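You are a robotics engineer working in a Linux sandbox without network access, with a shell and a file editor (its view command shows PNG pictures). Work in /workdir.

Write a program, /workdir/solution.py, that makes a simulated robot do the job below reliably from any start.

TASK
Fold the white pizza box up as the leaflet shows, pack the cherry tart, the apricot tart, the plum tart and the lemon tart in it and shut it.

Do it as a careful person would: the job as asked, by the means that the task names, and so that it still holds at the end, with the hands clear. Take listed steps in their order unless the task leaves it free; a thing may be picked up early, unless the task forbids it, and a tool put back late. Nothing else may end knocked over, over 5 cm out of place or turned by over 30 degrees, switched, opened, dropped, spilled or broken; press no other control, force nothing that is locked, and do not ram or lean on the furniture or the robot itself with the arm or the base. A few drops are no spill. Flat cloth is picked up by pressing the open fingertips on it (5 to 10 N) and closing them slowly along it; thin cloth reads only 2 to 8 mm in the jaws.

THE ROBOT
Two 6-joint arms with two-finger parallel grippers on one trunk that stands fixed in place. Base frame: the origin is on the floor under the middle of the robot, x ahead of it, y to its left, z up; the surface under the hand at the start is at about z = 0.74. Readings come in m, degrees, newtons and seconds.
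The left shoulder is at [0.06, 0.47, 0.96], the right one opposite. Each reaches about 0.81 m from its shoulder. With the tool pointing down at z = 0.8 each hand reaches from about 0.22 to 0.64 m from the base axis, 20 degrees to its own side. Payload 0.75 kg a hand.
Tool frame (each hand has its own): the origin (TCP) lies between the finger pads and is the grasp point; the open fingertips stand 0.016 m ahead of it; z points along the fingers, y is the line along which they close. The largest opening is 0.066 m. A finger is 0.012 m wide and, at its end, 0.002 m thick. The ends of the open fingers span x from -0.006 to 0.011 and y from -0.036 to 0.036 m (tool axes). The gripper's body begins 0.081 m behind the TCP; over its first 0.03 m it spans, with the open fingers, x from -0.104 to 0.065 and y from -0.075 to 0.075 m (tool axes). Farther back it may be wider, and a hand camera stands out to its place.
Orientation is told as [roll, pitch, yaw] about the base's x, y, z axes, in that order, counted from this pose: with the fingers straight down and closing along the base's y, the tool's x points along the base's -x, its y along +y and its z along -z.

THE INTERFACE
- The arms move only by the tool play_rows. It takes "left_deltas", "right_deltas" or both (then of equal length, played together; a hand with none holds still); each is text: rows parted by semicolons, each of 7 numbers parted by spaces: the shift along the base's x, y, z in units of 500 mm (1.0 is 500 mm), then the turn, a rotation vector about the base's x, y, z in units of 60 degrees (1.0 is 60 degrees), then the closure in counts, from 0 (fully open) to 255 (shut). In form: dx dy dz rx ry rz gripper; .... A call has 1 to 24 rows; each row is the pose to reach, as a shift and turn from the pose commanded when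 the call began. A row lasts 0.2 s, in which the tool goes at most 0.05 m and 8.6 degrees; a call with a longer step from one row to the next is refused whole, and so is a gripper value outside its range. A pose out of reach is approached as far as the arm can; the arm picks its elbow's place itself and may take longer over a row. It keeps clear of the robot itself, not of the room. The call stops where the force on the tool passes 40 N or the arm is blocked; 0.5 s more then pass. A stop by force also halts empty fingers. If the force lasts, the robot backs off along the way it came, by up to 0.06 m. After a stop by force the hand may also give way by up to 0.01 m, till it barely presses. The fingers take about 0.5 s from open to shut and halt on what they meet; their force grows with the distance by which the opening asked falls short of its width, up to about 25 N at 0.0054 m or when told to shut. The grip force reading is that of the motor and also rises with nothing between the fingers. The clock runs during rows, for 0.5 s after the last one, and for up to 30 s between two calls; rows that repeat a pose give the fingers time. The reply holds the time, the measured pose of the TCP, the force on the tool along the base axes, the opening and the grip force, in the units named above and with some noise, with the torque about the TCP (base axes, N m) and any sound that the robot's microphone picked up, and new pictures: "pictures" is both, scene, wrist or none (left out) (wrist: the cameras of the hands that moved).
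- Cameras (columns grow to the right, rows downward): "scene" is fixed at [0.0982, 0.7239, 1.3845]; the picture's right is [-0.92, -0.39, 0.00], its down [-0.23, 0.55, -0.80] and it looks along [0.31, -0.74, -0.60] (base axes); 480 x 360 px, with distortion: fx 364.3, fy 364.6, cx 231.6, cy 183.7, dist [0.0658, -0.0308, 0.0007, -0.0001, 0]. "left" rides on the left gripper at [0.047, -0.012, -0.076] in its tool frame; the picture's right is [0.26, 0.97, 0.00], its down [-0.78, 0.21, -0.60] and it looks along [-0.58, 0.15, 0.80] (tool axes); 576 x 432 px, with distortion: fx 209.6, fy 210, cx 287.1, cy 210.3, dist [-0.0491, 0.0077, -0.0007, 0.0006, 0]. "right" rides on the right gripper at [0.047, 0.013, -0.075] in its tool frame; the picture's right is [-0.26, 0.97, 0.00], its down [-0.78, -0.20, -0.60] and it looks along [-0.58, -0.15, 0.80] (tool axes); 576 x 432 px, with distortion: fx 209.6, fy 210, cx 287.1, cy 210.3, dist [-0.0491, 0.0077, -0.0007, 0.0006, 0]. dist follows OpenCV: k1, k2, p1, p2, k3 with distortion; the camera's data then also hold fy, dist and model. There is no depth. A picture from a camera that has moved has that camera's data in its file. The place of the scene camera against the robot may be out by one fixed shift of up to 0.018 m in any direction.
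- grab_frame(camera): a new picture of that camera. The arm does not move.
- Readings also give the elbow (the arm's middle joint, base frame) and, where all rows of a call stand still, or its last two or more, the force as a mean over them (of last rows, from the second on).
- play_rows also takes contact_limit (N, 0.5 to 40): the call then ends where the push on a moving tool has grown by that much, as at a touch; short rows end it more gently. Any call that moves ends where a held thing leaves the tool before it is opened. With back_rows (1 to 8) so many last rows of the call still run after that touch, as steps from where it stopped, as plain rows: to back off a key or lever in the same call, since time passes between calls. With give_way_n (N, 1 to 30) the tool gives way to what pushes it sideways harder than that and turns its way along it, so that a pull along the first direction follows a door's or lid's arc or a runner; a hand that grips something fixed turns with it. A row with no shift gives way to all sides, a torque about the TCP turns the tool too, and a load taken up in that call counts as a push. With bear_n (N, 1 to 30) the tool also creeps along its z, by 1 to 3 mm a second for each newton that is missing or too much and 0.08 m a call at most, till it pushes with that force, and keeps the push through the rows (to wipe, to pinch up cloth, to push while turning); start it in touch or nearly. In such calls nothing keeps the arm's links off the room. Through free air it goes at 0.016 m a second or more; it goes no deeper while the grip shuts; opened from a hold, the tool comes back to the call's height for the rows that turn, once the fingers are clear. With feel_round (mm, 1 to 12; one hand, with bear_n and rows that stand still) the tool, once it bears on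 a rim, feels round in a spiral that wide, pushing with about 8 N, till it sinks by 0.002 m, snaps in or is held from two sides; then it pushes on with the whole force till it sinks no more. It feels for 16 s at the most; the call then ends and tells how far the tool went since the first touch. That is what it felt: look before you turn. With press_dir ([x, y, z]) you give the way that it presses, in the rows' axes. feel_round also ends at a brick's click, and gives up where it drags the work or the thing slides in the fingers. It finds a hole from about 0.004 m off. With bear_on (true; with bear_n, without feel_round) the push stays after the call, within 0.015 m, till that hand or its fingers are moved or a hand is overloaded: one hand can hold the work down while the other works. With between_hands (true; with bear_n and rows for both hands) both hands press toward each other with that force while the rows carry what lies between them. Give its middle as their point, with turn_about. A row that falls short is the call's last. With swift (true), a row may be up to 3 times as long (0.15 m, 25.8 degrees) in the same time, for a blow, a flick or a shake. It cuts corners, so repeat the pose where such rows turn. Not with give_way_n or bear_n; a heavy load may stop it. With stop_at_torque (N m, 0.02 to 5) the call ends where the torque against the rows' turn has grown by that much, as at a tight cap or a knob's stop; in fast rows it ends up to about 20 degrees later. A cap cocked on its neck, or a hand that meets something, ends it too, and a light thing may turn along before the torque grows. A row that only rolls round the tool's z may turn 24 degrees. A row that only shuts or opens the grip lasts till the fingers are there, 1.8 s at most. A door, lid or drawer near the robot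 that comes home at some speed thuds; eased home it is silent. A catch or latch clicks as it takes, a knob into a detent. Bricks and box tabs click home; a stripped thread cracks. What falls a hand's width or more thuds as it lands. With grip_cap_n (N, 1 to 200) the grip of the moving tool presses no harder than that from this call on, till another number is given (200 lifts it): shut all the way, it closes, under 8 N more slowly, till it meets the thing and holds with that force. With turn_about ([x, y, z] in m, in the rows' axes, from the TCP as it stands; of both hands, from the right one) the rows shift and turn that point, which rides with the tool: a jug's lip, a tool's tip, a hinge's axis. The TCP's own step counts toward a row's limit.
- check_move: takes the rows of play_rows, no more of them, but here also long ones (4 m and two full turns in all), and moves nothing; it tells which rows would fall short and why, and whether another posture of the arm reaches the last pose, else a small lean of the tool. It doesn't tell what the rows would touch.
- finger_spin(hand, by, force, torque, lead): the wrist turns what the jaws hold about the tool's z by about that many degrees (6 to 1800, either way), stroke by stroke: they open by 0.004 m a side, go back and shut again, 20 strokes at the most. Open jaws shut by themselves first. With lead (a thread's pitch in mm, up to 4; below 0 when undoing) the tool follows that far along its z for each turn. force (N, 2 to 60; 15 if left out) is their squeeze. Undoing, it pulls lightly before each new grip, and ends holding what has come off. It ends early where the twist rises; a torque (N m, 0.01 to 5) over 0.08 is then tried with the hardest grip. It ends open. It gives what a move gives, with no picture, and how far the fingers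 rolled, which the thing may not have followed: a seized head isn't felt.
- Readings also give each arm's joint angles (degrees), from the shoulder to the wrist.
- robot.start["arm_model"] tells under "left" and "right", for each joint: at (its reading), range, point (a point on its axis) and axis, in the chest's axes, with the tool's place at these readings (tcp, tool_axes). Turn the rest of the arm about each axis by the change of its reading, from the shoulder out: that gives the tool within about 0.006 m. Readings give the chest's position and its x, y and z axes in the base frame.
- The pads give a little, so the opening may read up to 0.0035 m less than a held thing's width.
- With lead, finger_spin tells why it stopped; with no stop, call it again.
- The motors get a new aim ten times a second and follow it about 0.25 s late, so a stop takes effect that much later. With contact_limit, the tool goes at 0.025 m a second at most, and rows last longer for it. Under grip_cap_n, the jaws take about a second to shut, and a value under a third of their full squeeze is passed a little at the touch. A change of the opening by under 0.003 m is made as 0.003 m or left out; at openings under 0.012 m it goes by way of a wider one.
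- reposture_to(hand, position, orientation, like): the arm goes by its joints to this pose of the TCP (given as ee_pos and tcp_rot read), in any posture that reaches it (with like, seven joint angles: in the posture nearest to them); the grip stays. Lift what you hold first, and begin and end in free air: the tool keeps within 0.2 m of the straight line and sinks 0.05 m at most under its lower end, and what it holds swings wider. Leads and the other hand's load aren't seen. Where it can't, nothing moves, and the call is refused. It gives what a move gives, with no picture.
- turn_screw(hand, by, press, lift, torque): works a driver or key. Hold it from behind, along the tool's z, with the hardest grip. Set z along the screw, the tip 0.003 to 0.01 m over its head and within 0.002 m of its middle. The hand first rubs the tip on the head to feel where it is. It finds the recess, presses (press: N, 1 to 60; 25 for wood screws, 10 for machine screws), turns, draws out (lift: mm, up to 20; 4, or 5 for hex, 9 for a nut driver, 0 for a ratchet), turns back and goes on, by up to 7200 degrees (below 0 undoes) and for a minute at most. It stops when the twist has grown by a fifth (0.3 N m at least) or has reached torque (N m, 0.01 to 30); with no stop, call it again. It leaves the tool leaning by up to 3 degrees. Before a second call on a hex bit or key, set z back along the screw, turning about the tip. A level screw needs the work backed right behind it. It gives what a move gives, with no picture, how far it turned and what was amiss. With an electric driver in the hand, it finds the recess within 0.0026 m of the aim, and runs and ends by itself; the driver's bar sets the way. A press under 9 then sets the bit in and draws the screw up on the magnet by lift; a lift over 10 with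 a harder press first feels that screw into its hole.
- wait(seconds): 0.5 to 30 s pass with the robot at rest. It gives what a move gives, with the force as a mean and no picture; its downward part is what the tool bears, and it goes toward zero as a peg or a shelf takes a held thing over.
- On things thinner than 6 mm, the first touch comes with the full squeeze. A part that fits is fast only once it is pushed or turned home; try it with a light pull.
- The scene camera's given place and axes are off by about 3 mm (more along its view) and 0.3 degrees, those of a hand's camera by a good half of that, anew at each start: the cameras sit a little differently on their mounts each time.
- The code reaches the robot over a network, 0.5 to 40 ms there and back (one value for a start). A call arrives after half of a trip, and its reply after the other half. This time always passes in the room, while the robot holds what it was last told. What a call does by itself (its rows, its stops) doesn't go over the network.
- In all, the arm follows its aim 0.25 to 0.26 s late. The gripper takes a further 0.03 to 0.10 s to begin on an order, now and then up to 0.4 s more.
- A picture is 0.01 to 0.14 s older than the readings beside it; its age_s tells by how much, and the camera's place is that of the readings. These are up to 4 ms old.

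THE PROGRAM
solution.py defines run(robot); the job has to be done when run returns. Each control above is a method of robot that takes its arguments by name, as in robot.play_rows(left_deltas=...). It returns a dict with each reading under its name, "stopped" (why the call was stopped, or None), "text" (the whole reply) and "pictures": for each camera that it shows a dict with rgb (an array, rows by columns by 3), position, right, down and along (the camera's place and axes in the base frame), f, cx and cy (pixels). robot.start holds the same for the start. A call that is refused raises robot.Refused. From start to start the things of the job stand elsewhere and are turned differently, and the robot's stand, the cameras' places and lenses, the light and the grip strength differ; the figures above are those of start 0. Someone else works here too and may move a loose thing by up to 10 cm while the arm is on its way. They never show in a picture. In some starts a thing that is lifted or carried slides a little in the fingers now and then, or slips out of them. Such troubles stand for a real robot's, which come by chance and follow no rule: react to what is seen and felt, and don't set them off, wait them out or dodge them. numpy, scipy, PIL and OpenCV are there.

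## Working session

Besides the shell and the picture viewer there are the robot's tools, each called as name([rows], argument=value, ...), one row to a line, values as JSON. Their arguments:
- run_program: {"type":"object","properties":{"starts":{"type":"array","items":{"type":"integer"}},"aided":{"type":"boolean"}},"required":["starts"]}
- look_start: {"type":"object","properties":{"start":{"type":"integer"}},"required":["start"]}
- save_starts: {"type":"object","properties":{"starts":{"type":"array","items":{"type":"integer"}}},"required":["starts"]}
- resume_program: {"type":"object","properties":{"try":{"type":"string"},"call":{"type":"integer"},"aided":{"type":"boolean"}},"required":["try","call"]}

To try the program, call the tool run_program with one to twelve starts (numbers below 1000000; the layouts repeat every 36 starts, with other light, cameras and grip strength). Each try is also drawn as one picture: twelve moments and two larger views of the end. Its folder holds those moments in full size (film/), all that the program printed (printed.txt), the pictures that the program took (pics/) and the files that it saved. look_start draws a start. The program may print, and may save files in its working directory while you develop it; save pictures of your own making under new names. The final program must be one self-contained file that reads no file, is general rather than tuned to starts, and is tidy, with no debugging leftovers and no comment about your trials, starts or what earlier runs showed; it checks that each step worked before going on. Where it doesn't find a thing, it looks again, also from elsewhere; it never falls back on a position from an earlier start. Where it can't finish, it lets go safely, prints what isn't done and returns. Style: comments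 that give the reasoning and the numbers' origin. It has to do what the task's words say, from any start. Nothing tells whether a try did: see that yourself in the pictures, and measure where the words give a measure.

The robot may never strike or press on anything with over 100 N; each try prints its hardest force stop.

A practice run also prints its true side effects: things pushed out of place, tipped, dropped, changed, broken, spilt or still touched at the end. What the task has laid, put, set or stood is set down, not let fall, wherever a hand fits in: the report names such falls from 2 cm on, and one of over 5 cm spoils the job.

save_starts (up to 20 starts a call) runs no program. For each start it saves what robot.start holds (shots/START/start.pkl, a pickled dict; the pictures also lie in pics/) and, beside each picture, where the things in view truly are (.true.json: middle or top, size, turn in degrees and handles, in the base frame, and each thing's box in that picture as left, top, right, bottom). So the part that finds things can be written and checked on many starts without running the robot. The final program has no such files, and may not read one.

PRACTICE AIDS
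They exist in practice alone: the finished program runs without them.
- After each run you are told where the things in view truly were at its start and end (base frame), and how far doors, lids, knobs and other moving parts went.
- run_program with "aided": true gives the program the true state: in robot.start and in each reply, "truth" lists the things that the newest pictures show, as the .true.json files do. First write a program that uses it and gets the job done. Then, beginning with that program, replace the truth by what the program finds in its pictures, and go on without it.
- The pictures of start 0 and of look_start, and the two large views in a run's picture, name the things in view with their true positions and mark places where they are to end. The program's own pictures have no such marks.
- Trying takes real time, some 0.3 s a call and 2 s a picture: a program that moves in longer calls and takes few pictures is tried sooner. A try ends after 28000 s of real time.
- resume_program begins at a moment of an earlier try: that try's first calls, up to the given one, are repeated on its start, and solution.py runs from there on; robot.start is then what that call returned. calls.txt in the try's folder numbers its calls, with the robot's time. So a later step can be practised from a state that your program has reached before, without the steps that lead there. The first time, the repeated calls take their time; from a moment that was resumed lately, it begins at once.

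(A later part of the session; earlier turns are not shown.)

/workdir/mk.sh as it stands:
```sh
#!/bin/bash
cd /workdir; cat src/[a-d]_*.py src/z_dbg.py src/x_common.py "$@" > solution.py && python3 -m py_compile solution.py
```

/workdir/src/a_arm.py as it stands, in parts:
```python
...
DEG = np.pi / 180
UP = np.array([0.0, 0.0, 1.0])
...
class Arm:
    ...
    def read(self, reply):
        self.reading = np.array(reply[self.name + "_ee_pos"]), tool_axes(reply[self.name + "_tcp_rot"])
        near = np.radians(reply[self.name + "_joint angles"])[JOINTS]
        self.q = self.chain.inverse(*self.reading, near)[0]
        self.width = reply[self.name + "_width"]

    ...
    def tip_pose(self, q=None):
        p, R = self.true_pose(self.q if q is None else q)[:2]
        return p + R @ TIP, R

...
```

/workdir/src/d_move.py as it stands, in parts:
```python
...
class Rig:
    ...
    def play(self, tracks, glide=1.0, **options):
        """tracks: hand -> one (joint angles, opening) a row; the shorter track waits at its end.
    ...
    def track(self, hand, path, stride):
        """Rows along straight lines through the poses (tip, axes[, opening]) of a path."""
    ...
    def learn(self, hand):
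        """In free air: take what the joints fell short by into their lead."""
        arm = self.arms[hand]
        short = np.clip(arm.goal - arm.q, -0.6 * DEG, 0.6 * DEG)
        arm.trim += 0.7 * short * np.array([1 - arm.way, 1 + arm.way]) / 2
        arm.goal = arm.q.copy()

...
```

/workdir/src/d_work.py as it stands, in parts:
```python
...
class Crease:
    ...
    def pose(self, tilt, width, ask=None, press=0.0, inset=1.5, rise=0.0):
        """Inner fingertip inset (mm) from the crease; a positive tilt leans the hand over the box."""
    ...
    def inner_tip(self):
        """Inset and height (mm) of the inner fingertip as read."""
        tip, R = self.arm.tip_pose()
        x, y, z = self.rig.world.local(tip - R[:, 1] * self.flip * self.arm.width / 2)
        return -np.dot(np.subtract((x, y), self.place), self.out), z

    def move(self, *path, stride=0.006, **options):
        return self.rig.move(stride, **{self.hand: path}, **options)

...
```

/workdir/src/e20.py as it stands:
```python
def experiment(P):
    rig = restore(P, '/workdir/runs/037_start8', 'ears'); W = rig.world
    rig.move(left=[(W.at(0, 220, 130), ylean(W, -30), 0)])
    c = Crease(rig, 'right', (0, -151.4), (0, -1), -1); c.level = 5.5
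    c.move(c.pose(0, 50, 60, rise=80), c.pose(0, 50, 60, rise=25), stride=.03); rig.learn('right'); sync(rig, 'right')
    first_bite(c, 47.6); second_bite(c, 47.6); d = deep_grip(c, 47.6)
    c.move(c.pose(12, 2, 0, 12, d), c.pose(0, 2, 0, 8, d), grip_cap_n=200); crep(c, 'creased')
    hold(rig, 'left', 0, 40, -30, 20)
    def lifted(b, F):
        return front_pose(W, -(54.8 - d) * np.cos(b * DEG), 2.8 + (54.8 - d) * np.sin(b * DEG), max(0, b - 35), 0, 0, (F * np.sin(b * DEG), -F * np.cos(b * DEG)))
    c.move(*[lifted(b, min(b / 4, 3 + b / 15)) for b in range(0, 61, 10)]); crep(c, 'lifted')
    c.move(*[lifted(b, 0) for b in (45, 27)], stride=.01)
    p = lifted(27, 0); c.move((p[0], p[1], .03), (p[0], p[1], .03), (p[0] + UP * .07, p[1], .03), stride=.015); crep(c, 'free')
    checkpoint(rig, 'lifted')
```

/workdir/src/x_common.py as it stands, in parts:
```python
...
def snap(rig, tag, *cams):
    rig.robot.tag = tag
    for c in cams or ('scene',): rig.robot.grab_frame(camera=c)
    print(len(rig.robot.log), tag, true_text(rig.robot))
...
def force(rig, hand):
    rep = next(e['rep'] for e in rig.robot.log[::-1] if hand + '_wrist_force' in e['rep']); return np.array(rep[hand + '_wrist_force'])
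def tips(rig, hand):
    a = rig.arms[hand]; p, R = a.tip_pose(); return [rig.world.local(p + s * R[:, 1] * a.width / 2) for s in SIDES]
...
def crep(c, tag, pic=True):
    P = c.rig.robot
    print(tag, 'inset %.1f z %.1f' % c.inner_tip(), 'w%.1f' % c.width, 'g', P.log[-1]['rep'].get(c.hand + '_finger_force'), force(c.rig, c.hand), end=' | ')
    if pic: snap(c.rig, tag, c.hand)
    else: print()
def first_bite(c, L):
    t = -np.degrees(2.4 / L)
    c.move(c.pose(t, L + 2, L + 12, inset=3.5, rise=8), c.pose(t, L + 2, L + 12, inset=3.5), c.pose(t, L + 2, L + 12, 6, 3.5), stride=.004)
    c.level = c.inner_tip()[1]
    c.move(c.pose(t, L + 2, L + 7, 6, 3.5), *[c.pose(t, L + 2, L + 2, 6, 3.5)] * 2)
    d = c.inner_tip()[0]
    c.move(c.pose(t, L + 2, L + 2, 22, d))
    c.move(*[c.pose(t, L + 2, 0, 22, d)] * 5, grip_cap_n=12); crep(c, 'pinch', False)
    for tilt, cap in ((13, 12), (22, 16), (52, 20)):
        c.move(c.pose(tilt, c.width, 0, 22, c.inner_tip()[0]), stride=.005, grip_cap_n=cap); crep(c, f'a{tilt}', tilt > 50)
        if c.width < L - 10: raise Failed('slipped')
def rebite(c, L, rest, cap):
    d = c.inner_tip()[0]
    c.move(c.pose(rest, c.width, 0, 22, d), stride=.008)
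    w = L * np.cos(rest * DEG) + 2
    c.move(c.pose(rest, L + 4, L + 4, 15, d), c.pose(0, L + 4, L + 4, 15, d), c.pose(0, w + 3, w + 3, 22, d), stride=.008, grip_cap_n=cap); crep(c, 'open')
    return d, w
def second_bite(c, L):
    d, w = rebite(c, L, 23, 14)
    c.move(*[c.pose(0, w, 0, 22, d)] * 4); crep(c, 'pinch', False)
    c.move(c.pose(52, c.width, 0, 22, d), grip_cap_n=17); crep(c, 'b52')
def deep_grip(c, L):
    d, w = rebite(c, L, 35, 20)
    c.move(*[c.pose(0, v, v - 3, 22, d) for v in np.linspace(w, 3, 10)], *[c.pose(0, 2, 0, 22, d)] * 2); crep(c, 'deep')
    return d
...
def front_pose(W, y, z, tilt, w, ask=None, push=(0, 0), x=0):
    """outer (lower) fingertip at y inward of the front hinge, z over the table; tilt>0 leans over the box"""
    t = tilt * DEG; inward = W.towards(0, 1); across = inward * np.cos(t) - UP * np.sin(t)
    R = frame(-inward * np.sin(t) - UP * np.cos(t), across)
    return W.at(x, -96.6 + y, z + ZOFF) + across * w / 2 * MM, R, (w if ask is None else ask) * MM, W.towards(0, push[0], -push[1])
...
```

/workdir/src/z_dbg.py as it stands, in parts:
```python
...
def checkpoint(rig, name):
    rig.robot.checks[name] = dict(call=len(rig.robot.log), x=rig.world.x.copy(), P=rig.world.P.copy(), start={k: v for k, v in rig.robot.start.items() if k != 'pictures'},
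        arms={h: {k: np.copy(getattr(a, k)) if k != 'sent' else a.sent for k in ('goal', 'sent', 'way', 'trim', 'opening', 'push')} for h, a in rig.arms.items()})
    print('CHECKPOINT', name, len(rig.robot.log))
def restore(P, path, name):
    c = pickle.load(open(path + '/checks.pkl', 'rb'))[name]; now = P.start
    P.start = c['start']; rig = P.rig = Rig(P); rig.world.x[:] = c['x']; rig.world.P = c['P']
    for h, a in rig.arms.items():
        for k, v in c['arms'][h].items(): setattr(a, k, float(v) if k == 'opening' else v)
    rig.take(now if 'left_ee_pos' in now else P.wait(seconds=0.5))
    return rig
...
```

```bash
cd /workdir; python3 - <<'E'
s=open('src/x_common.py').read()
s=s.replace("for tilt, cap in ((13, 12), (22, 16), (52, 20)):\n        c.move(c.pose(tilt, c.width, 0, 22, c.inner_tip()[0])","for tilt, cap, N in ((13, 12, 21), (22, 16, 20), (28, 19, 17), (52, 19, 16)):\n        c.move(c.pose(tilt, c.width, 0, N, c.inner_tip()[0])")
s=s.replace("c.move(c.pose(rest, c.width, 0, 22, d), stride=.008)","c.move(c.pose(rest, c.width, 0, 14, d), stride=.008)")
s=s.replace("c.pose(rest, L + 4, L + 4, 15, d), c.pose(0, L + 4, L + 4, 15, d), c.pose(0, w + 3, w + 3, 22, d)","c.pose(rest, L + 4, L + 4, 12, d), c.pose(0, L + 4, L + 4, 12, d), c.pose(0, w + 3, w + 3, 20, d)")
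s=s.replace("c.move(*[c.pose(0, w, 0, 22, d)] * 4); crep(c, 'pinch', False)\n    c.move(c.pose(52, c.width, 0, 22, d), grip_cap_n=17)","c.move(*[c.pose(0, w, 0, 20, d)] * 4); crep(c, 'pinch', False)\n    c.move(c.pose(8, c.width, 0, 16, d), c.pose(52, c.width, 0, 14, d), grip_cap_n=17)")
s=s.replace("c.pose(0, v, v - 3, 22, d) for v in np.linspace(w, 3, 10)], *[c.pose(0, 2, 0, 22, d)]","c.pose(0, v, v - 3, 18, d) for v in np.linspace(w, 3, 10)], *[c.pose(0, 2, 0, 18, d)]")
open('src/x_common.py','w').write(s)
E
./mk.sh src/e20.py
cat > o.sh <<'E'
#!/bin/bash
# prints the newest run's output; $1 = regex of angle names to hide
cd /workdir; d=$(ls -d runs/*|tail -1); echo $d; cat $d/out.txt | sed -E "s/ \??(${1:-zzz})=[-0-9.]+//g" | grep -v '^ *[~^]*$'
E
chmod +x o.sh
```

```text
(no output)
```

resume_program(try="037_start8", call=144, aided=true)

```text
start 8: the program ran to its end; ended at 259 s after 33 calls; force stops 0; side effects: tart box is still touched; picture: runs/039_start8/film.png
truly, at the start (base frame, m): white pizza box middle [0.41, -0.125, 0.741], turned -2.0 degrees; cherry tart middle [0.361, 0.388, 0.751], turned -47.0 degrees; white pizza box inside top [0.41, -0.123, 0.743], turned -2.0 degrees; apricot tart middle [0.45, -0.415, 0.751], turned 57.0 degrees; plum tart middle [0.538, 0.393, 0.751], turned 169.0 degrees; lemon tart middle [0.56, -0.455, 0.751], turned -56.0 degrees; white pizza box inner wall middle [0.403, -0.3, 0.741], turned to 0.0 degrees (shut 90.0, open 0.0); white pizza box wall top middle [0.404, -0.273, 0.741], turned to -0.0 degrees (shut 90.0, open 0.0); white pizza box front wall middle [0.405, -0.246, 0.741], turned to -0.0 degrees (shut 90.0, open 0.0); white pizza box right front ear middle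 [0.52, -0.252, 0.741], turned to -0.0 degrees (shut 90.0, open 0.0); white pizza box left front ear middle [0.289, -0.243, 0.741], turned to -0.0 degrees (shut 90.0, open 0.0); white pizza box left back ear middle [0.299, -0.001, 0.741], turned to 0.0 degrees (shut 90.0, open 0.0); white pizza box left lid wing middle [0.313, 0.118, 0.741], turned to 0.0 degrees (shut 90.0, open 0.0); white pizza box back wall middle [0.414, -0.004, 0.741], turned to -0.0 degrees (shut 90.0, open 0.0); white pizza box lid middle [0.418, 0.111, 0.741], turned to 0.0 degrees (shut 90.0, open 0.0); white pizza box right side middle [0.525, -0.129, 0.741], turned to 0.0 degrees (shut 90.0, open 0.0)
truly, at the end (base frame, m): white pizza box middle [0.408, -0.064, 0.741], turned 0.0 degrees; cherry tart middle [0.361, 0.388, 0.751], turned -47.0 degrees; white pizza box inside top [0.408, -0.062, 0.743], turned 0.0 degrees; apricot tart middle [0.45, -0.415, 0.751], turned 57.0 degrees; plum tart middle [0.538, 0.393, 0.751], turned 169.0 degrees; lemon tart middle [0.56, -0.455, 0.751], turned -56.0 degrees; white pizza box inner wall middle [0.408, -0.215, 0.79], turned to 46.3 degrees (shut 90.0, open 0.0); white pizza box back wall middle [0.407, 0.057, 0.741], turned to 0.1 degrees (shut 90.0, open 0.0); white pizza box left back ear middle [0.334, 0.036, 0.772], turned to 74.9 degrees (shut 90.0, open 0.0); white pizza box right back ear middle [0.481, 0.037, 0.772], turned to 73.2 degrees (shut 90.0, open 0.0); white pizza box wall top middle [0.408, -0.206, 0.766], turned to 1.2 degrees (shut 90.0, open 0.0); white pizza box front wall middle [0.408, -0.182, 0.753], turned to 28.0 degrees (shut 90.0, open 0.0); white pizza box left side middle [0.31, -0.064, 0.765], turned to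 74.1 degrees (shut 90.0, open 0.0); white pizza box right side middle [0.506, -0.064, 0.765], turned to 73.6 degrees (shut 90.0, open 0.0); white pizza box right front ear middle [0.479, -0.165, 0.772], turned to 73.7 degrees (shut 90.0, open 0.0); white pizza box left front ear middle [0.337, -0.165, 0.772], turned to 75.6 degrees (shut 90.0, open 0.0)
truly, parts that move: white pizza box inner wall turns from 90 (shut) to 0 (open) degrees: 0 at the start, 0 to 83.1 on the way, 46.3 at the end; white pizza box wall top turns from 90 (shut) to 0 (open) degrees: -0 at the start, -1.6 to 9.9 on the way, 1.2 at the end; white pizza box front wall turns from 90 (shut) to 0 (open) degrees: -0 at the start, -0.4 to 67.6 on the way, 28 at the end; white pizza box right front ear turns from 90 (shut) to 0 (open) degrees: -0 at the start, -0 to 81.8 on the way, 73.7 at the end; white pizza box left front ear turns from 90 (shut) to 0 (open) degrees: -0 at the start, -0 to 82 on the way, 75.6 at the end; white pizza box left back ear turns from 90 (shut) to 0 (open) degrees: 0 at the start, 0 to 75.2 on the way, 74.9 at the end; white pizza box left lid wing turns from 90 (shut) to 0 (open) degrees: 0 at the start, 0 to 0.2 on the way, 0.2 at the end; white pizza box back wall turns from 90 (shut) to 0 (open) degrees: -0 at the start, -0 to 0.2 on the way, 0.1 at the end
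```

```bash
cd /workdir; ./o.sh 'flap|wing.|be.'
```

```text
runs/039_start8
3 sync q0.86 off [-1.   6.4] yaw0.4 box(407.0 -63.0 741.0 y0.0 t0.0) top=1.0 ?side+=75.0 fe+=73.1 ?side-=74.8 fe-=75.1
pinch inset 2.4 z 4.7 w49.9 g 11.6 [-7.  -3.7 22.6] | 
a13 inset 2.6 z 5.3 w49.3 g 12.6 [-1.7 -1.1 20.7] | 
a22 inset 2.6 z 5.7 w49.0 g 15.0 [-3.2  0.5 20.2] | 
a28 inset 2.8 z 5.9 w48.4 g 16.9 [-0.6  0.6 17.9] | 
a52 inset -0.1 z 7.6 w42.2 g 17.6 [-7.7 -7.3 18.2] | 12 a52 box(407.0 -61.0 742.0 y0.0 t0.0) top=3.0 inner=52.8 ?side+=75.0 fe+=73.0 ?side-=74.8 fe-=74.9
open inset -1.5 z 5.2 w47.7 g 0.0 [ 0.7 -1.2 15.4] | 15 open box(408.0 -62.0 742.0 y0.0 t0.0) front=-0.4 top=-1.2 inner=20.5 ?side+=75.0 fe+=73.0 ?side-=74.8 fe-=74.9
pinch inset -2.2 z 4.8 w41.8 g 12.3 [-1.3 -2.8 17.1] | 
b52 inset -1.3 z 10.0 w37.2 g 13.7 [-4.7 -2.3 19.5] | 18 b52 box(408.0 -62.0 742.0 y0.0 t0.0) top=1.5 inner=70.6 side+=75.0 fe+=73.0 ?side-=74.8 fe-=74.9
open inset -1.2 z 4.9 w45.0 g 0.0 [ 7.1  4.5 19.1] | 21 open box(407.0 -63.0 742.0 y0.0 t0.0) top=-0.5 inner=32.6 ?side+=75.0 fe+=73.0 ?side-=74.8 fe-=74.9
deep inset -1.3 z 5.3 w2.5 g 17.5 [ 6.   4.6 19.6] | 23 deep box(407.0 -64.0 742.0 y0.0 t0.0) top=5.4 inner=80.8 side+=75.0 fe+=73.0 ?side-=74.8 fe-=74.9
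creased inset -1.1 z 5.9 w1.9 g 31.4 [7.  4.9 5.9] | 25 creased box(408.0 -64.0 742.0 y0.0 t0.0) top=6.3 inner=82.8 side+=75.0 fe+=73.0 ?side-=74.8 fe-=74.9
28 hold l tip [-0.4 42.9  5.1] lag [ 0.3  0.3 -0.3] F [-2.8  1.2 17.4] w0.0 q [45. 51. 74. 39. 39. 25.]
lifted inset 33.7 z 56.4 w1.9 g 31.0 [ -6.1 -10.8  -6.7] | 30 lifted box(408.0 -64.0 742.0 y0.0 t0.0) front=67.6 top=2.6 inner=43.6 side+=73.6 fe+=81.8 side-=74.1 fe-=82.0
free inset 20.5 z 102.7 w29.8 g 0.0 [6.7 5.1 1.4] | 33 free box(408.0 -64.0 741.0 y0.0 t0.0) front=28.0 top=1.2 inner=46.3 side+=73.6 fe+=73.7 side-=74.1 fe-=75.6
CHECKPOINT lifted 33
```

```bash
cd /workdir
cat > src/e21.py <<'E'
def experiment(P):
    rig = restore(P, '/workdir/runs/039_start8', 'lifted'); W = rig.world
    hp, hR = rig.arms['left'].tip_pose(rig.arms['left'].goal)
    def go(tag, path, stride=.008):
        held = [(hp, hR, 0, -UP * 20 - .5 * (p[3] - UP * p[3][2])) for p in path[-1:]]
        if np.any(path[-1][3]):
            tracks = {'right': rig.track('right', path, stride)}; a = rig.arms['left']
            tracks['left'] = [(a.goal, 0, -UP * 20 - .5 * push * [1, 1, 0]) for _, _, push in tracks['right']]
            rig.play(tracks)
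        else: rig.move(stride, right=path)
        print(tag, tips(rig, 'right'), force(rig, 'right'), force(rig, 'left'), P.log[-1]['rep']['right_finger_force']); snap(rig, tag, 'left', 'right')
    go('out', [front_pose(W, -100, 110, -20, 66), front_pose(W, -110, 44, -62, 66)], .02); rig.learn('right')
    go('under', [front_pose(W, -62, 19, -62, 66), front_pose(W, -38, 14, -62, 66)])
    def arc(b):
        t = b * DEG; F = min(.3 * (b - 26), 4 + .115 * b)
        return front_pose(W, -40 * np.cos(t) - 1.4 * np.sin(t), 1.4 + 40 * np.sin(t) - 1.4 * np.cos(t), -62, 66, None, (F * np.sin(t), -F * np.cos(t)))
    go('arc', [arc(b) for b in range(30, 91, 6)])
    def roll(u): return front_pose(W, -1.4, 41.4, -62 * (1 - u), 52 - 7.5 * u, None, (13 - 8 * u, 10 * u))
    go('over', [roll(0)] * 3 + [roll(u) for u in (.1, .2, .3, .4, .5)])
    go('roll', [roll(u) for u in (.6, .7, .8, .9, 1)])
    checkpoint(rig, 'rolled')
    def down(g):
        u = (g - 18) / 72; g *= DEG; tt = (np.pi / 2 + g) / 2; tilt = 5 * min(1, 3 * u)
        y, z = 6.8 * np.sin(tt) + 40 * np.cos(g) + 1.4 * np.sin(g), 49.4 + 6.8 * np.cos(tt) - 40 * np.sin(g) + 1.4 * np.cos(g)
        return front_pose(W, -1.4, z + (y + 1.4) * np.sin(tilt * DEG), tilt, y + 1.4, y + 1.4 - 2 * u, (5 - 5 * u, 10))
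    go('d45', [down(g) for g in (27, 36, 45)], .005)
    go('d70', [down(g) for g in (53, 61, 70)], .005)
    go('d90', [down(g) for g in (77, 84, 90)], .005)
    p = down(90); go('pinch', [(p[0], p[1], 0, p[3])] * 4)
    checkpoint(rig, 'pinched')
    go('open', [(p[0], p[1], .02, p[3] * 0)] * 3)
E
./mk.sh src/e21.py
```

```text
(no output)
```

resume_program(try="039_start8", call=177, aided=true)

```text
start 8: the program ran to its end; ended at 274 s after 13 calls; force stops 1, the hardest at 40 N; side effects: tart box is still touched; tart box inner is still touched; picture: runs/040_start8/film.png
truly, at the start (base frame, m): white pizza box middle [0.41, -0.125, 0.741], turned -2.0 degrees; cherry tart middle [0.361, 0.388, 0.751], turned -47.0 degrees; white pizza box inside top [0.41, -0.123, 0.743], turned -2.0 degrees; apricot tart middle [0.45, -0.415, 0.751], turned 57.0 degrees; plum tart middle [0.538, 0.393, 0.751], turned 169.0 degrees; lemon tart middle [0.56, -0.455, 0.751], turned -56.0 degrees; white pizza box inner wall middle [0.403, -0.3, 0.741], turned to 0.0 degrees (shut 90.0, open 0.0); white pizza box wall top middle [0.404, -0.273, 0.741], turned to -0.0 degrees (shut 90.0, open 0.0); white pizza box front wall middle [0.405, -0.246, 0.741], turned to -0.0 degrees (shut 90.0, open 0.0); white pizza box right front ear middle [0.52, -0.252, 0.741], turned to -0.0 degrees (shut 90.0, open 0.0); white pizza box left front ear middle [0.289, -0.243, 0.741], turned to -0.0 degrees (shut 90.0, open 0.0); white pizza box left back ear middle [0.299, -0.001, 0.741], turned to 0.0 degrees (shut 90.0, open 0.0); white pizza box left lid wing middle [0.313, 0.118, 0.741], turned to 0.0 degrees (shut 90.0, open 0.0); white pizza box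 back wall middle [0.414, -0.004, 0.741], turned to -0.0 degrees (shut 90.0, open 0.0); white pizza box lid middle [0.418, 0.111, 0.741], turned to 0.0 degrees (shut 90.0, open 0.0); white pizza box right side middle [0.525, -0.129, 0.741], turned to 0.0 degrees (shut 90.0, open 0.0)
truly, at the end (base frame, m): white pizza box middle [0.408, -0.064, 0.741], turned 0.0 degrees; cherry tart middle [0.361, 0.388, 0.751], turned -47.0 degrees; white pizza box inside top [0.408, -0.062, 0.743], turned 0.0 degrees; apricot tart middle [0.45, -0.415, 0.751], turned 57.0 degrees; plum tart middle [0.538, 0.393, 0.751], turned 169.0 degrees; lemon tart middle [0.56, -0.455, 0.751], turned -56.0 degrees; white pizza box inner wall middle [0.408, -0.126, 0.799], turned to 61.2 degrees (shut 90.0, open 0.0); white pizza box wall top middle [0.408, -0.151, 0.792], turned to 10.6 degrees (shut 90.0, open 0.0); white pizza box front wall middle [0.408, -0.156, 0.765], turned to 99.8 degrees (shut 90.0, open 0.0); white pizza box back wall middle [0.407, 0.057, 0.741], turned to 0.1 degrees (shut 90.0, open 0.0); white pizza box right front ear middle [0.486, -0.139, 0.772], turned to 126.7 degrees (shut 90.0, open 0.0); white pizza box left front ear middle [0.331, -0.14, 0.772], turned to 125.4 degrees (shut 90.0, open 0.0); white pizza box left back ear middle [0.333, 0.036, 0.773], turned to 74.9 degrees (shut 90.0, open 0.0); white pizza box right back ear middle [0.483, 0.038, 0.773], turned to 73.2 degrees (shut 90.0, open 0.0); white pizza box left side middle [0.308, -0.064, 0.764], turned to 70.8 degrees (shut 90.0, open 0.0); white pizza box right side middle [0.508, -0.063, 0.764], turned to 69.7 degrees (shut 90.0, open 0.0)
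truly, parts that move: white pizza box inner wall turns from 90 (shut) to 0 (open) degrees: 0 at the start, 0 to 83.1 on the way, 61.2 at the end; white pizza box wall top turns from 90 (shut) to 0 (open) degrees: -0 at the start, -1.6 to 10.6 on the way, 10.6 at the end; white pizza box front wall turns from 90 (shut) to 0 (open) degrees: -0 at the start, -0.4 to 99.8 on the way, 99.8 at the end; white pizza box right front ear turns from 90 (shut) to 0 (open) degrees: -0 at the start, -0 to 128.9 on the way, 126.7 at the end; white pizza box left front ear turns from 90 (shut) to 0 (open) degrees: -0 at the start, -0 to 128.1 on the way, 125.4 at the end; white pizza box left back ear turns from 90 (shut) to 0 (open) degrees: 0 at the start, 0 to 75.2 on the way, 74.9 at the end; white pizza box left lid wing turns from 90 (shut) to 0 (open) degrees: 0 at the start, 0 to 0.2 on the way, 0.2 at the end; white pizza box back wall turns from 90 (shut) to 0 (open) degrees: -0 at the start, -0 to 0.2 on the way, 0.1 at the end
```

```bash
cd /workdir; ./o.sh 'flap|wing.|be.'
```

```text
runs/040_start8
out [array([   0.5, -207.8,   48.1]), array([  -0.2, -176.9,  106.5])] [-2.8 -0.3  1. ] [-0.6  0.3 18.3] 0.0
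3 out box(408.0 -64.0 741.0 y0.0 t0.0) front=28.0 top=1.2 inner=46.3 side+=73.6 fe+=73.7 side-=74.1 fe-=75.6
under [array([   1.7, -134.6,   15.6]), array([   1.6, -103.6,   73.8])] [ 6.1  0.8 -3.4] [-0.5  0.7 18.2] 0.0
6 under box(408.0 -64.0 741.0 y0.0 t0.0) front=28.0 top=1.2 inner=46.3 side+=73.6 fe+=73.7 side-=74.1 fe-=75.6
arc [array([  2.5, -92.6,  46.1]), array([  2. , -62.3, 104.7])] [ 8.9 -7.1 -4.5] [ 9.3 -2.1 17.4] 0.4
9 arc box(408.0 -64.0 741.0 y0.0 t0.0) front=99.2 top=0.7 inner=45.0 side+=71.1 fe+=128.9 side-=70.7 fe-=128.1
over [array([  0.1, -93.8,  46. ]), array([  0.2, -51.5,  71.9])] [7.3 0.6 2.3] [-7.   8.2 20.2] 0.6
12 over box(408.0 -64.0 741.0 y0.0 t0.0) front=98.0 top=4.3 inner=60.6 side+=70.0 fe+=120.6 side-=68.6 fe-=117.7
13 STOPPED stopped in row 8 (right hand): the force on the tool passed its limit at 40 N (the readings are from after the stop); the commanded pose is now the measured one
Traceback (most recent call last):
  File "solution.py", line 781, in run
    try: experiment(P)
  File "solution.py", line 926, in experiment
    go('roll', [roll(u) for u in (.6, .7, .8, .9, 1)])
  File "solution.py", line 915, in go
    rig.play(tracks)
  File "solution.py", line 649, in play
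    raise Halted(reply["stopped"] or "out of reach")
<run_path>.Halted: stopped in row 8 (right hand): the force on the tool passed its limit at 40 N (the readings are from after the stop); the commanded pose is now the measured one
```

```bash
cd /workdir && ls src && wc -l src/*.py && cat mk.sh o.sh
```

```text
a_arm.py
b_box.py
c_see.py
d_move.py
d_work.py
e1.py
e10.py
e11.py
e12.py
e13.py
e14.py
e15.py
e16.py
e17.py
e18.py
e19.py
e2.py
e20.py
e21.py
e3.py
e4.py
e5.py
e6.py
e7.py
e8.py
e9.py
lib0.py
x_common.py
z_dbg.py
  146 src/a_arm.py
  123 src/b_box.py
  291 src/c_see.py
  122 src/d_move.py
   38 src/d_work.py
   24 src/e1.py
   12 src/e10.py
   20 src/e11.py
   16 src/e12.py
   23 src/e13.py
   16 src/e14.py
   18 src/e15.py
   31 src/e16.py
   20 src/e17.py
   11 src/e18.py
   12 src/e19.py
   22 src/e2.py
   14 src/e20.py
   31 src/e21.py
   14 src/e3.py
   17 src/e4.py
   15 src/e5.py
   15 src/e6.py
   17 src/e7.py
   21 src/e8.py
   16 src/e9.py
   59 src/lib0.py
  122 src/x_common.py
   64 src/z_dbg.py
 1350 total
#!/bin/bash
cd /workdir; cat src/[a-d]_*.py src/z_dbg.py src/x_common.py "$@" > solution.py && python3 -m py_compile solution.py
#!/bin/bash
# prints the newest run's output; $1 = regex of angle names to hide
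cd /workdir; d=$(ls -d runs/*|tail -1); echo $d; cat $d/out.txt | sed -E "s/ \??(${1:-zzz})=[-0-9.]+//g" | grep -v '^ *[~^]*$'
```

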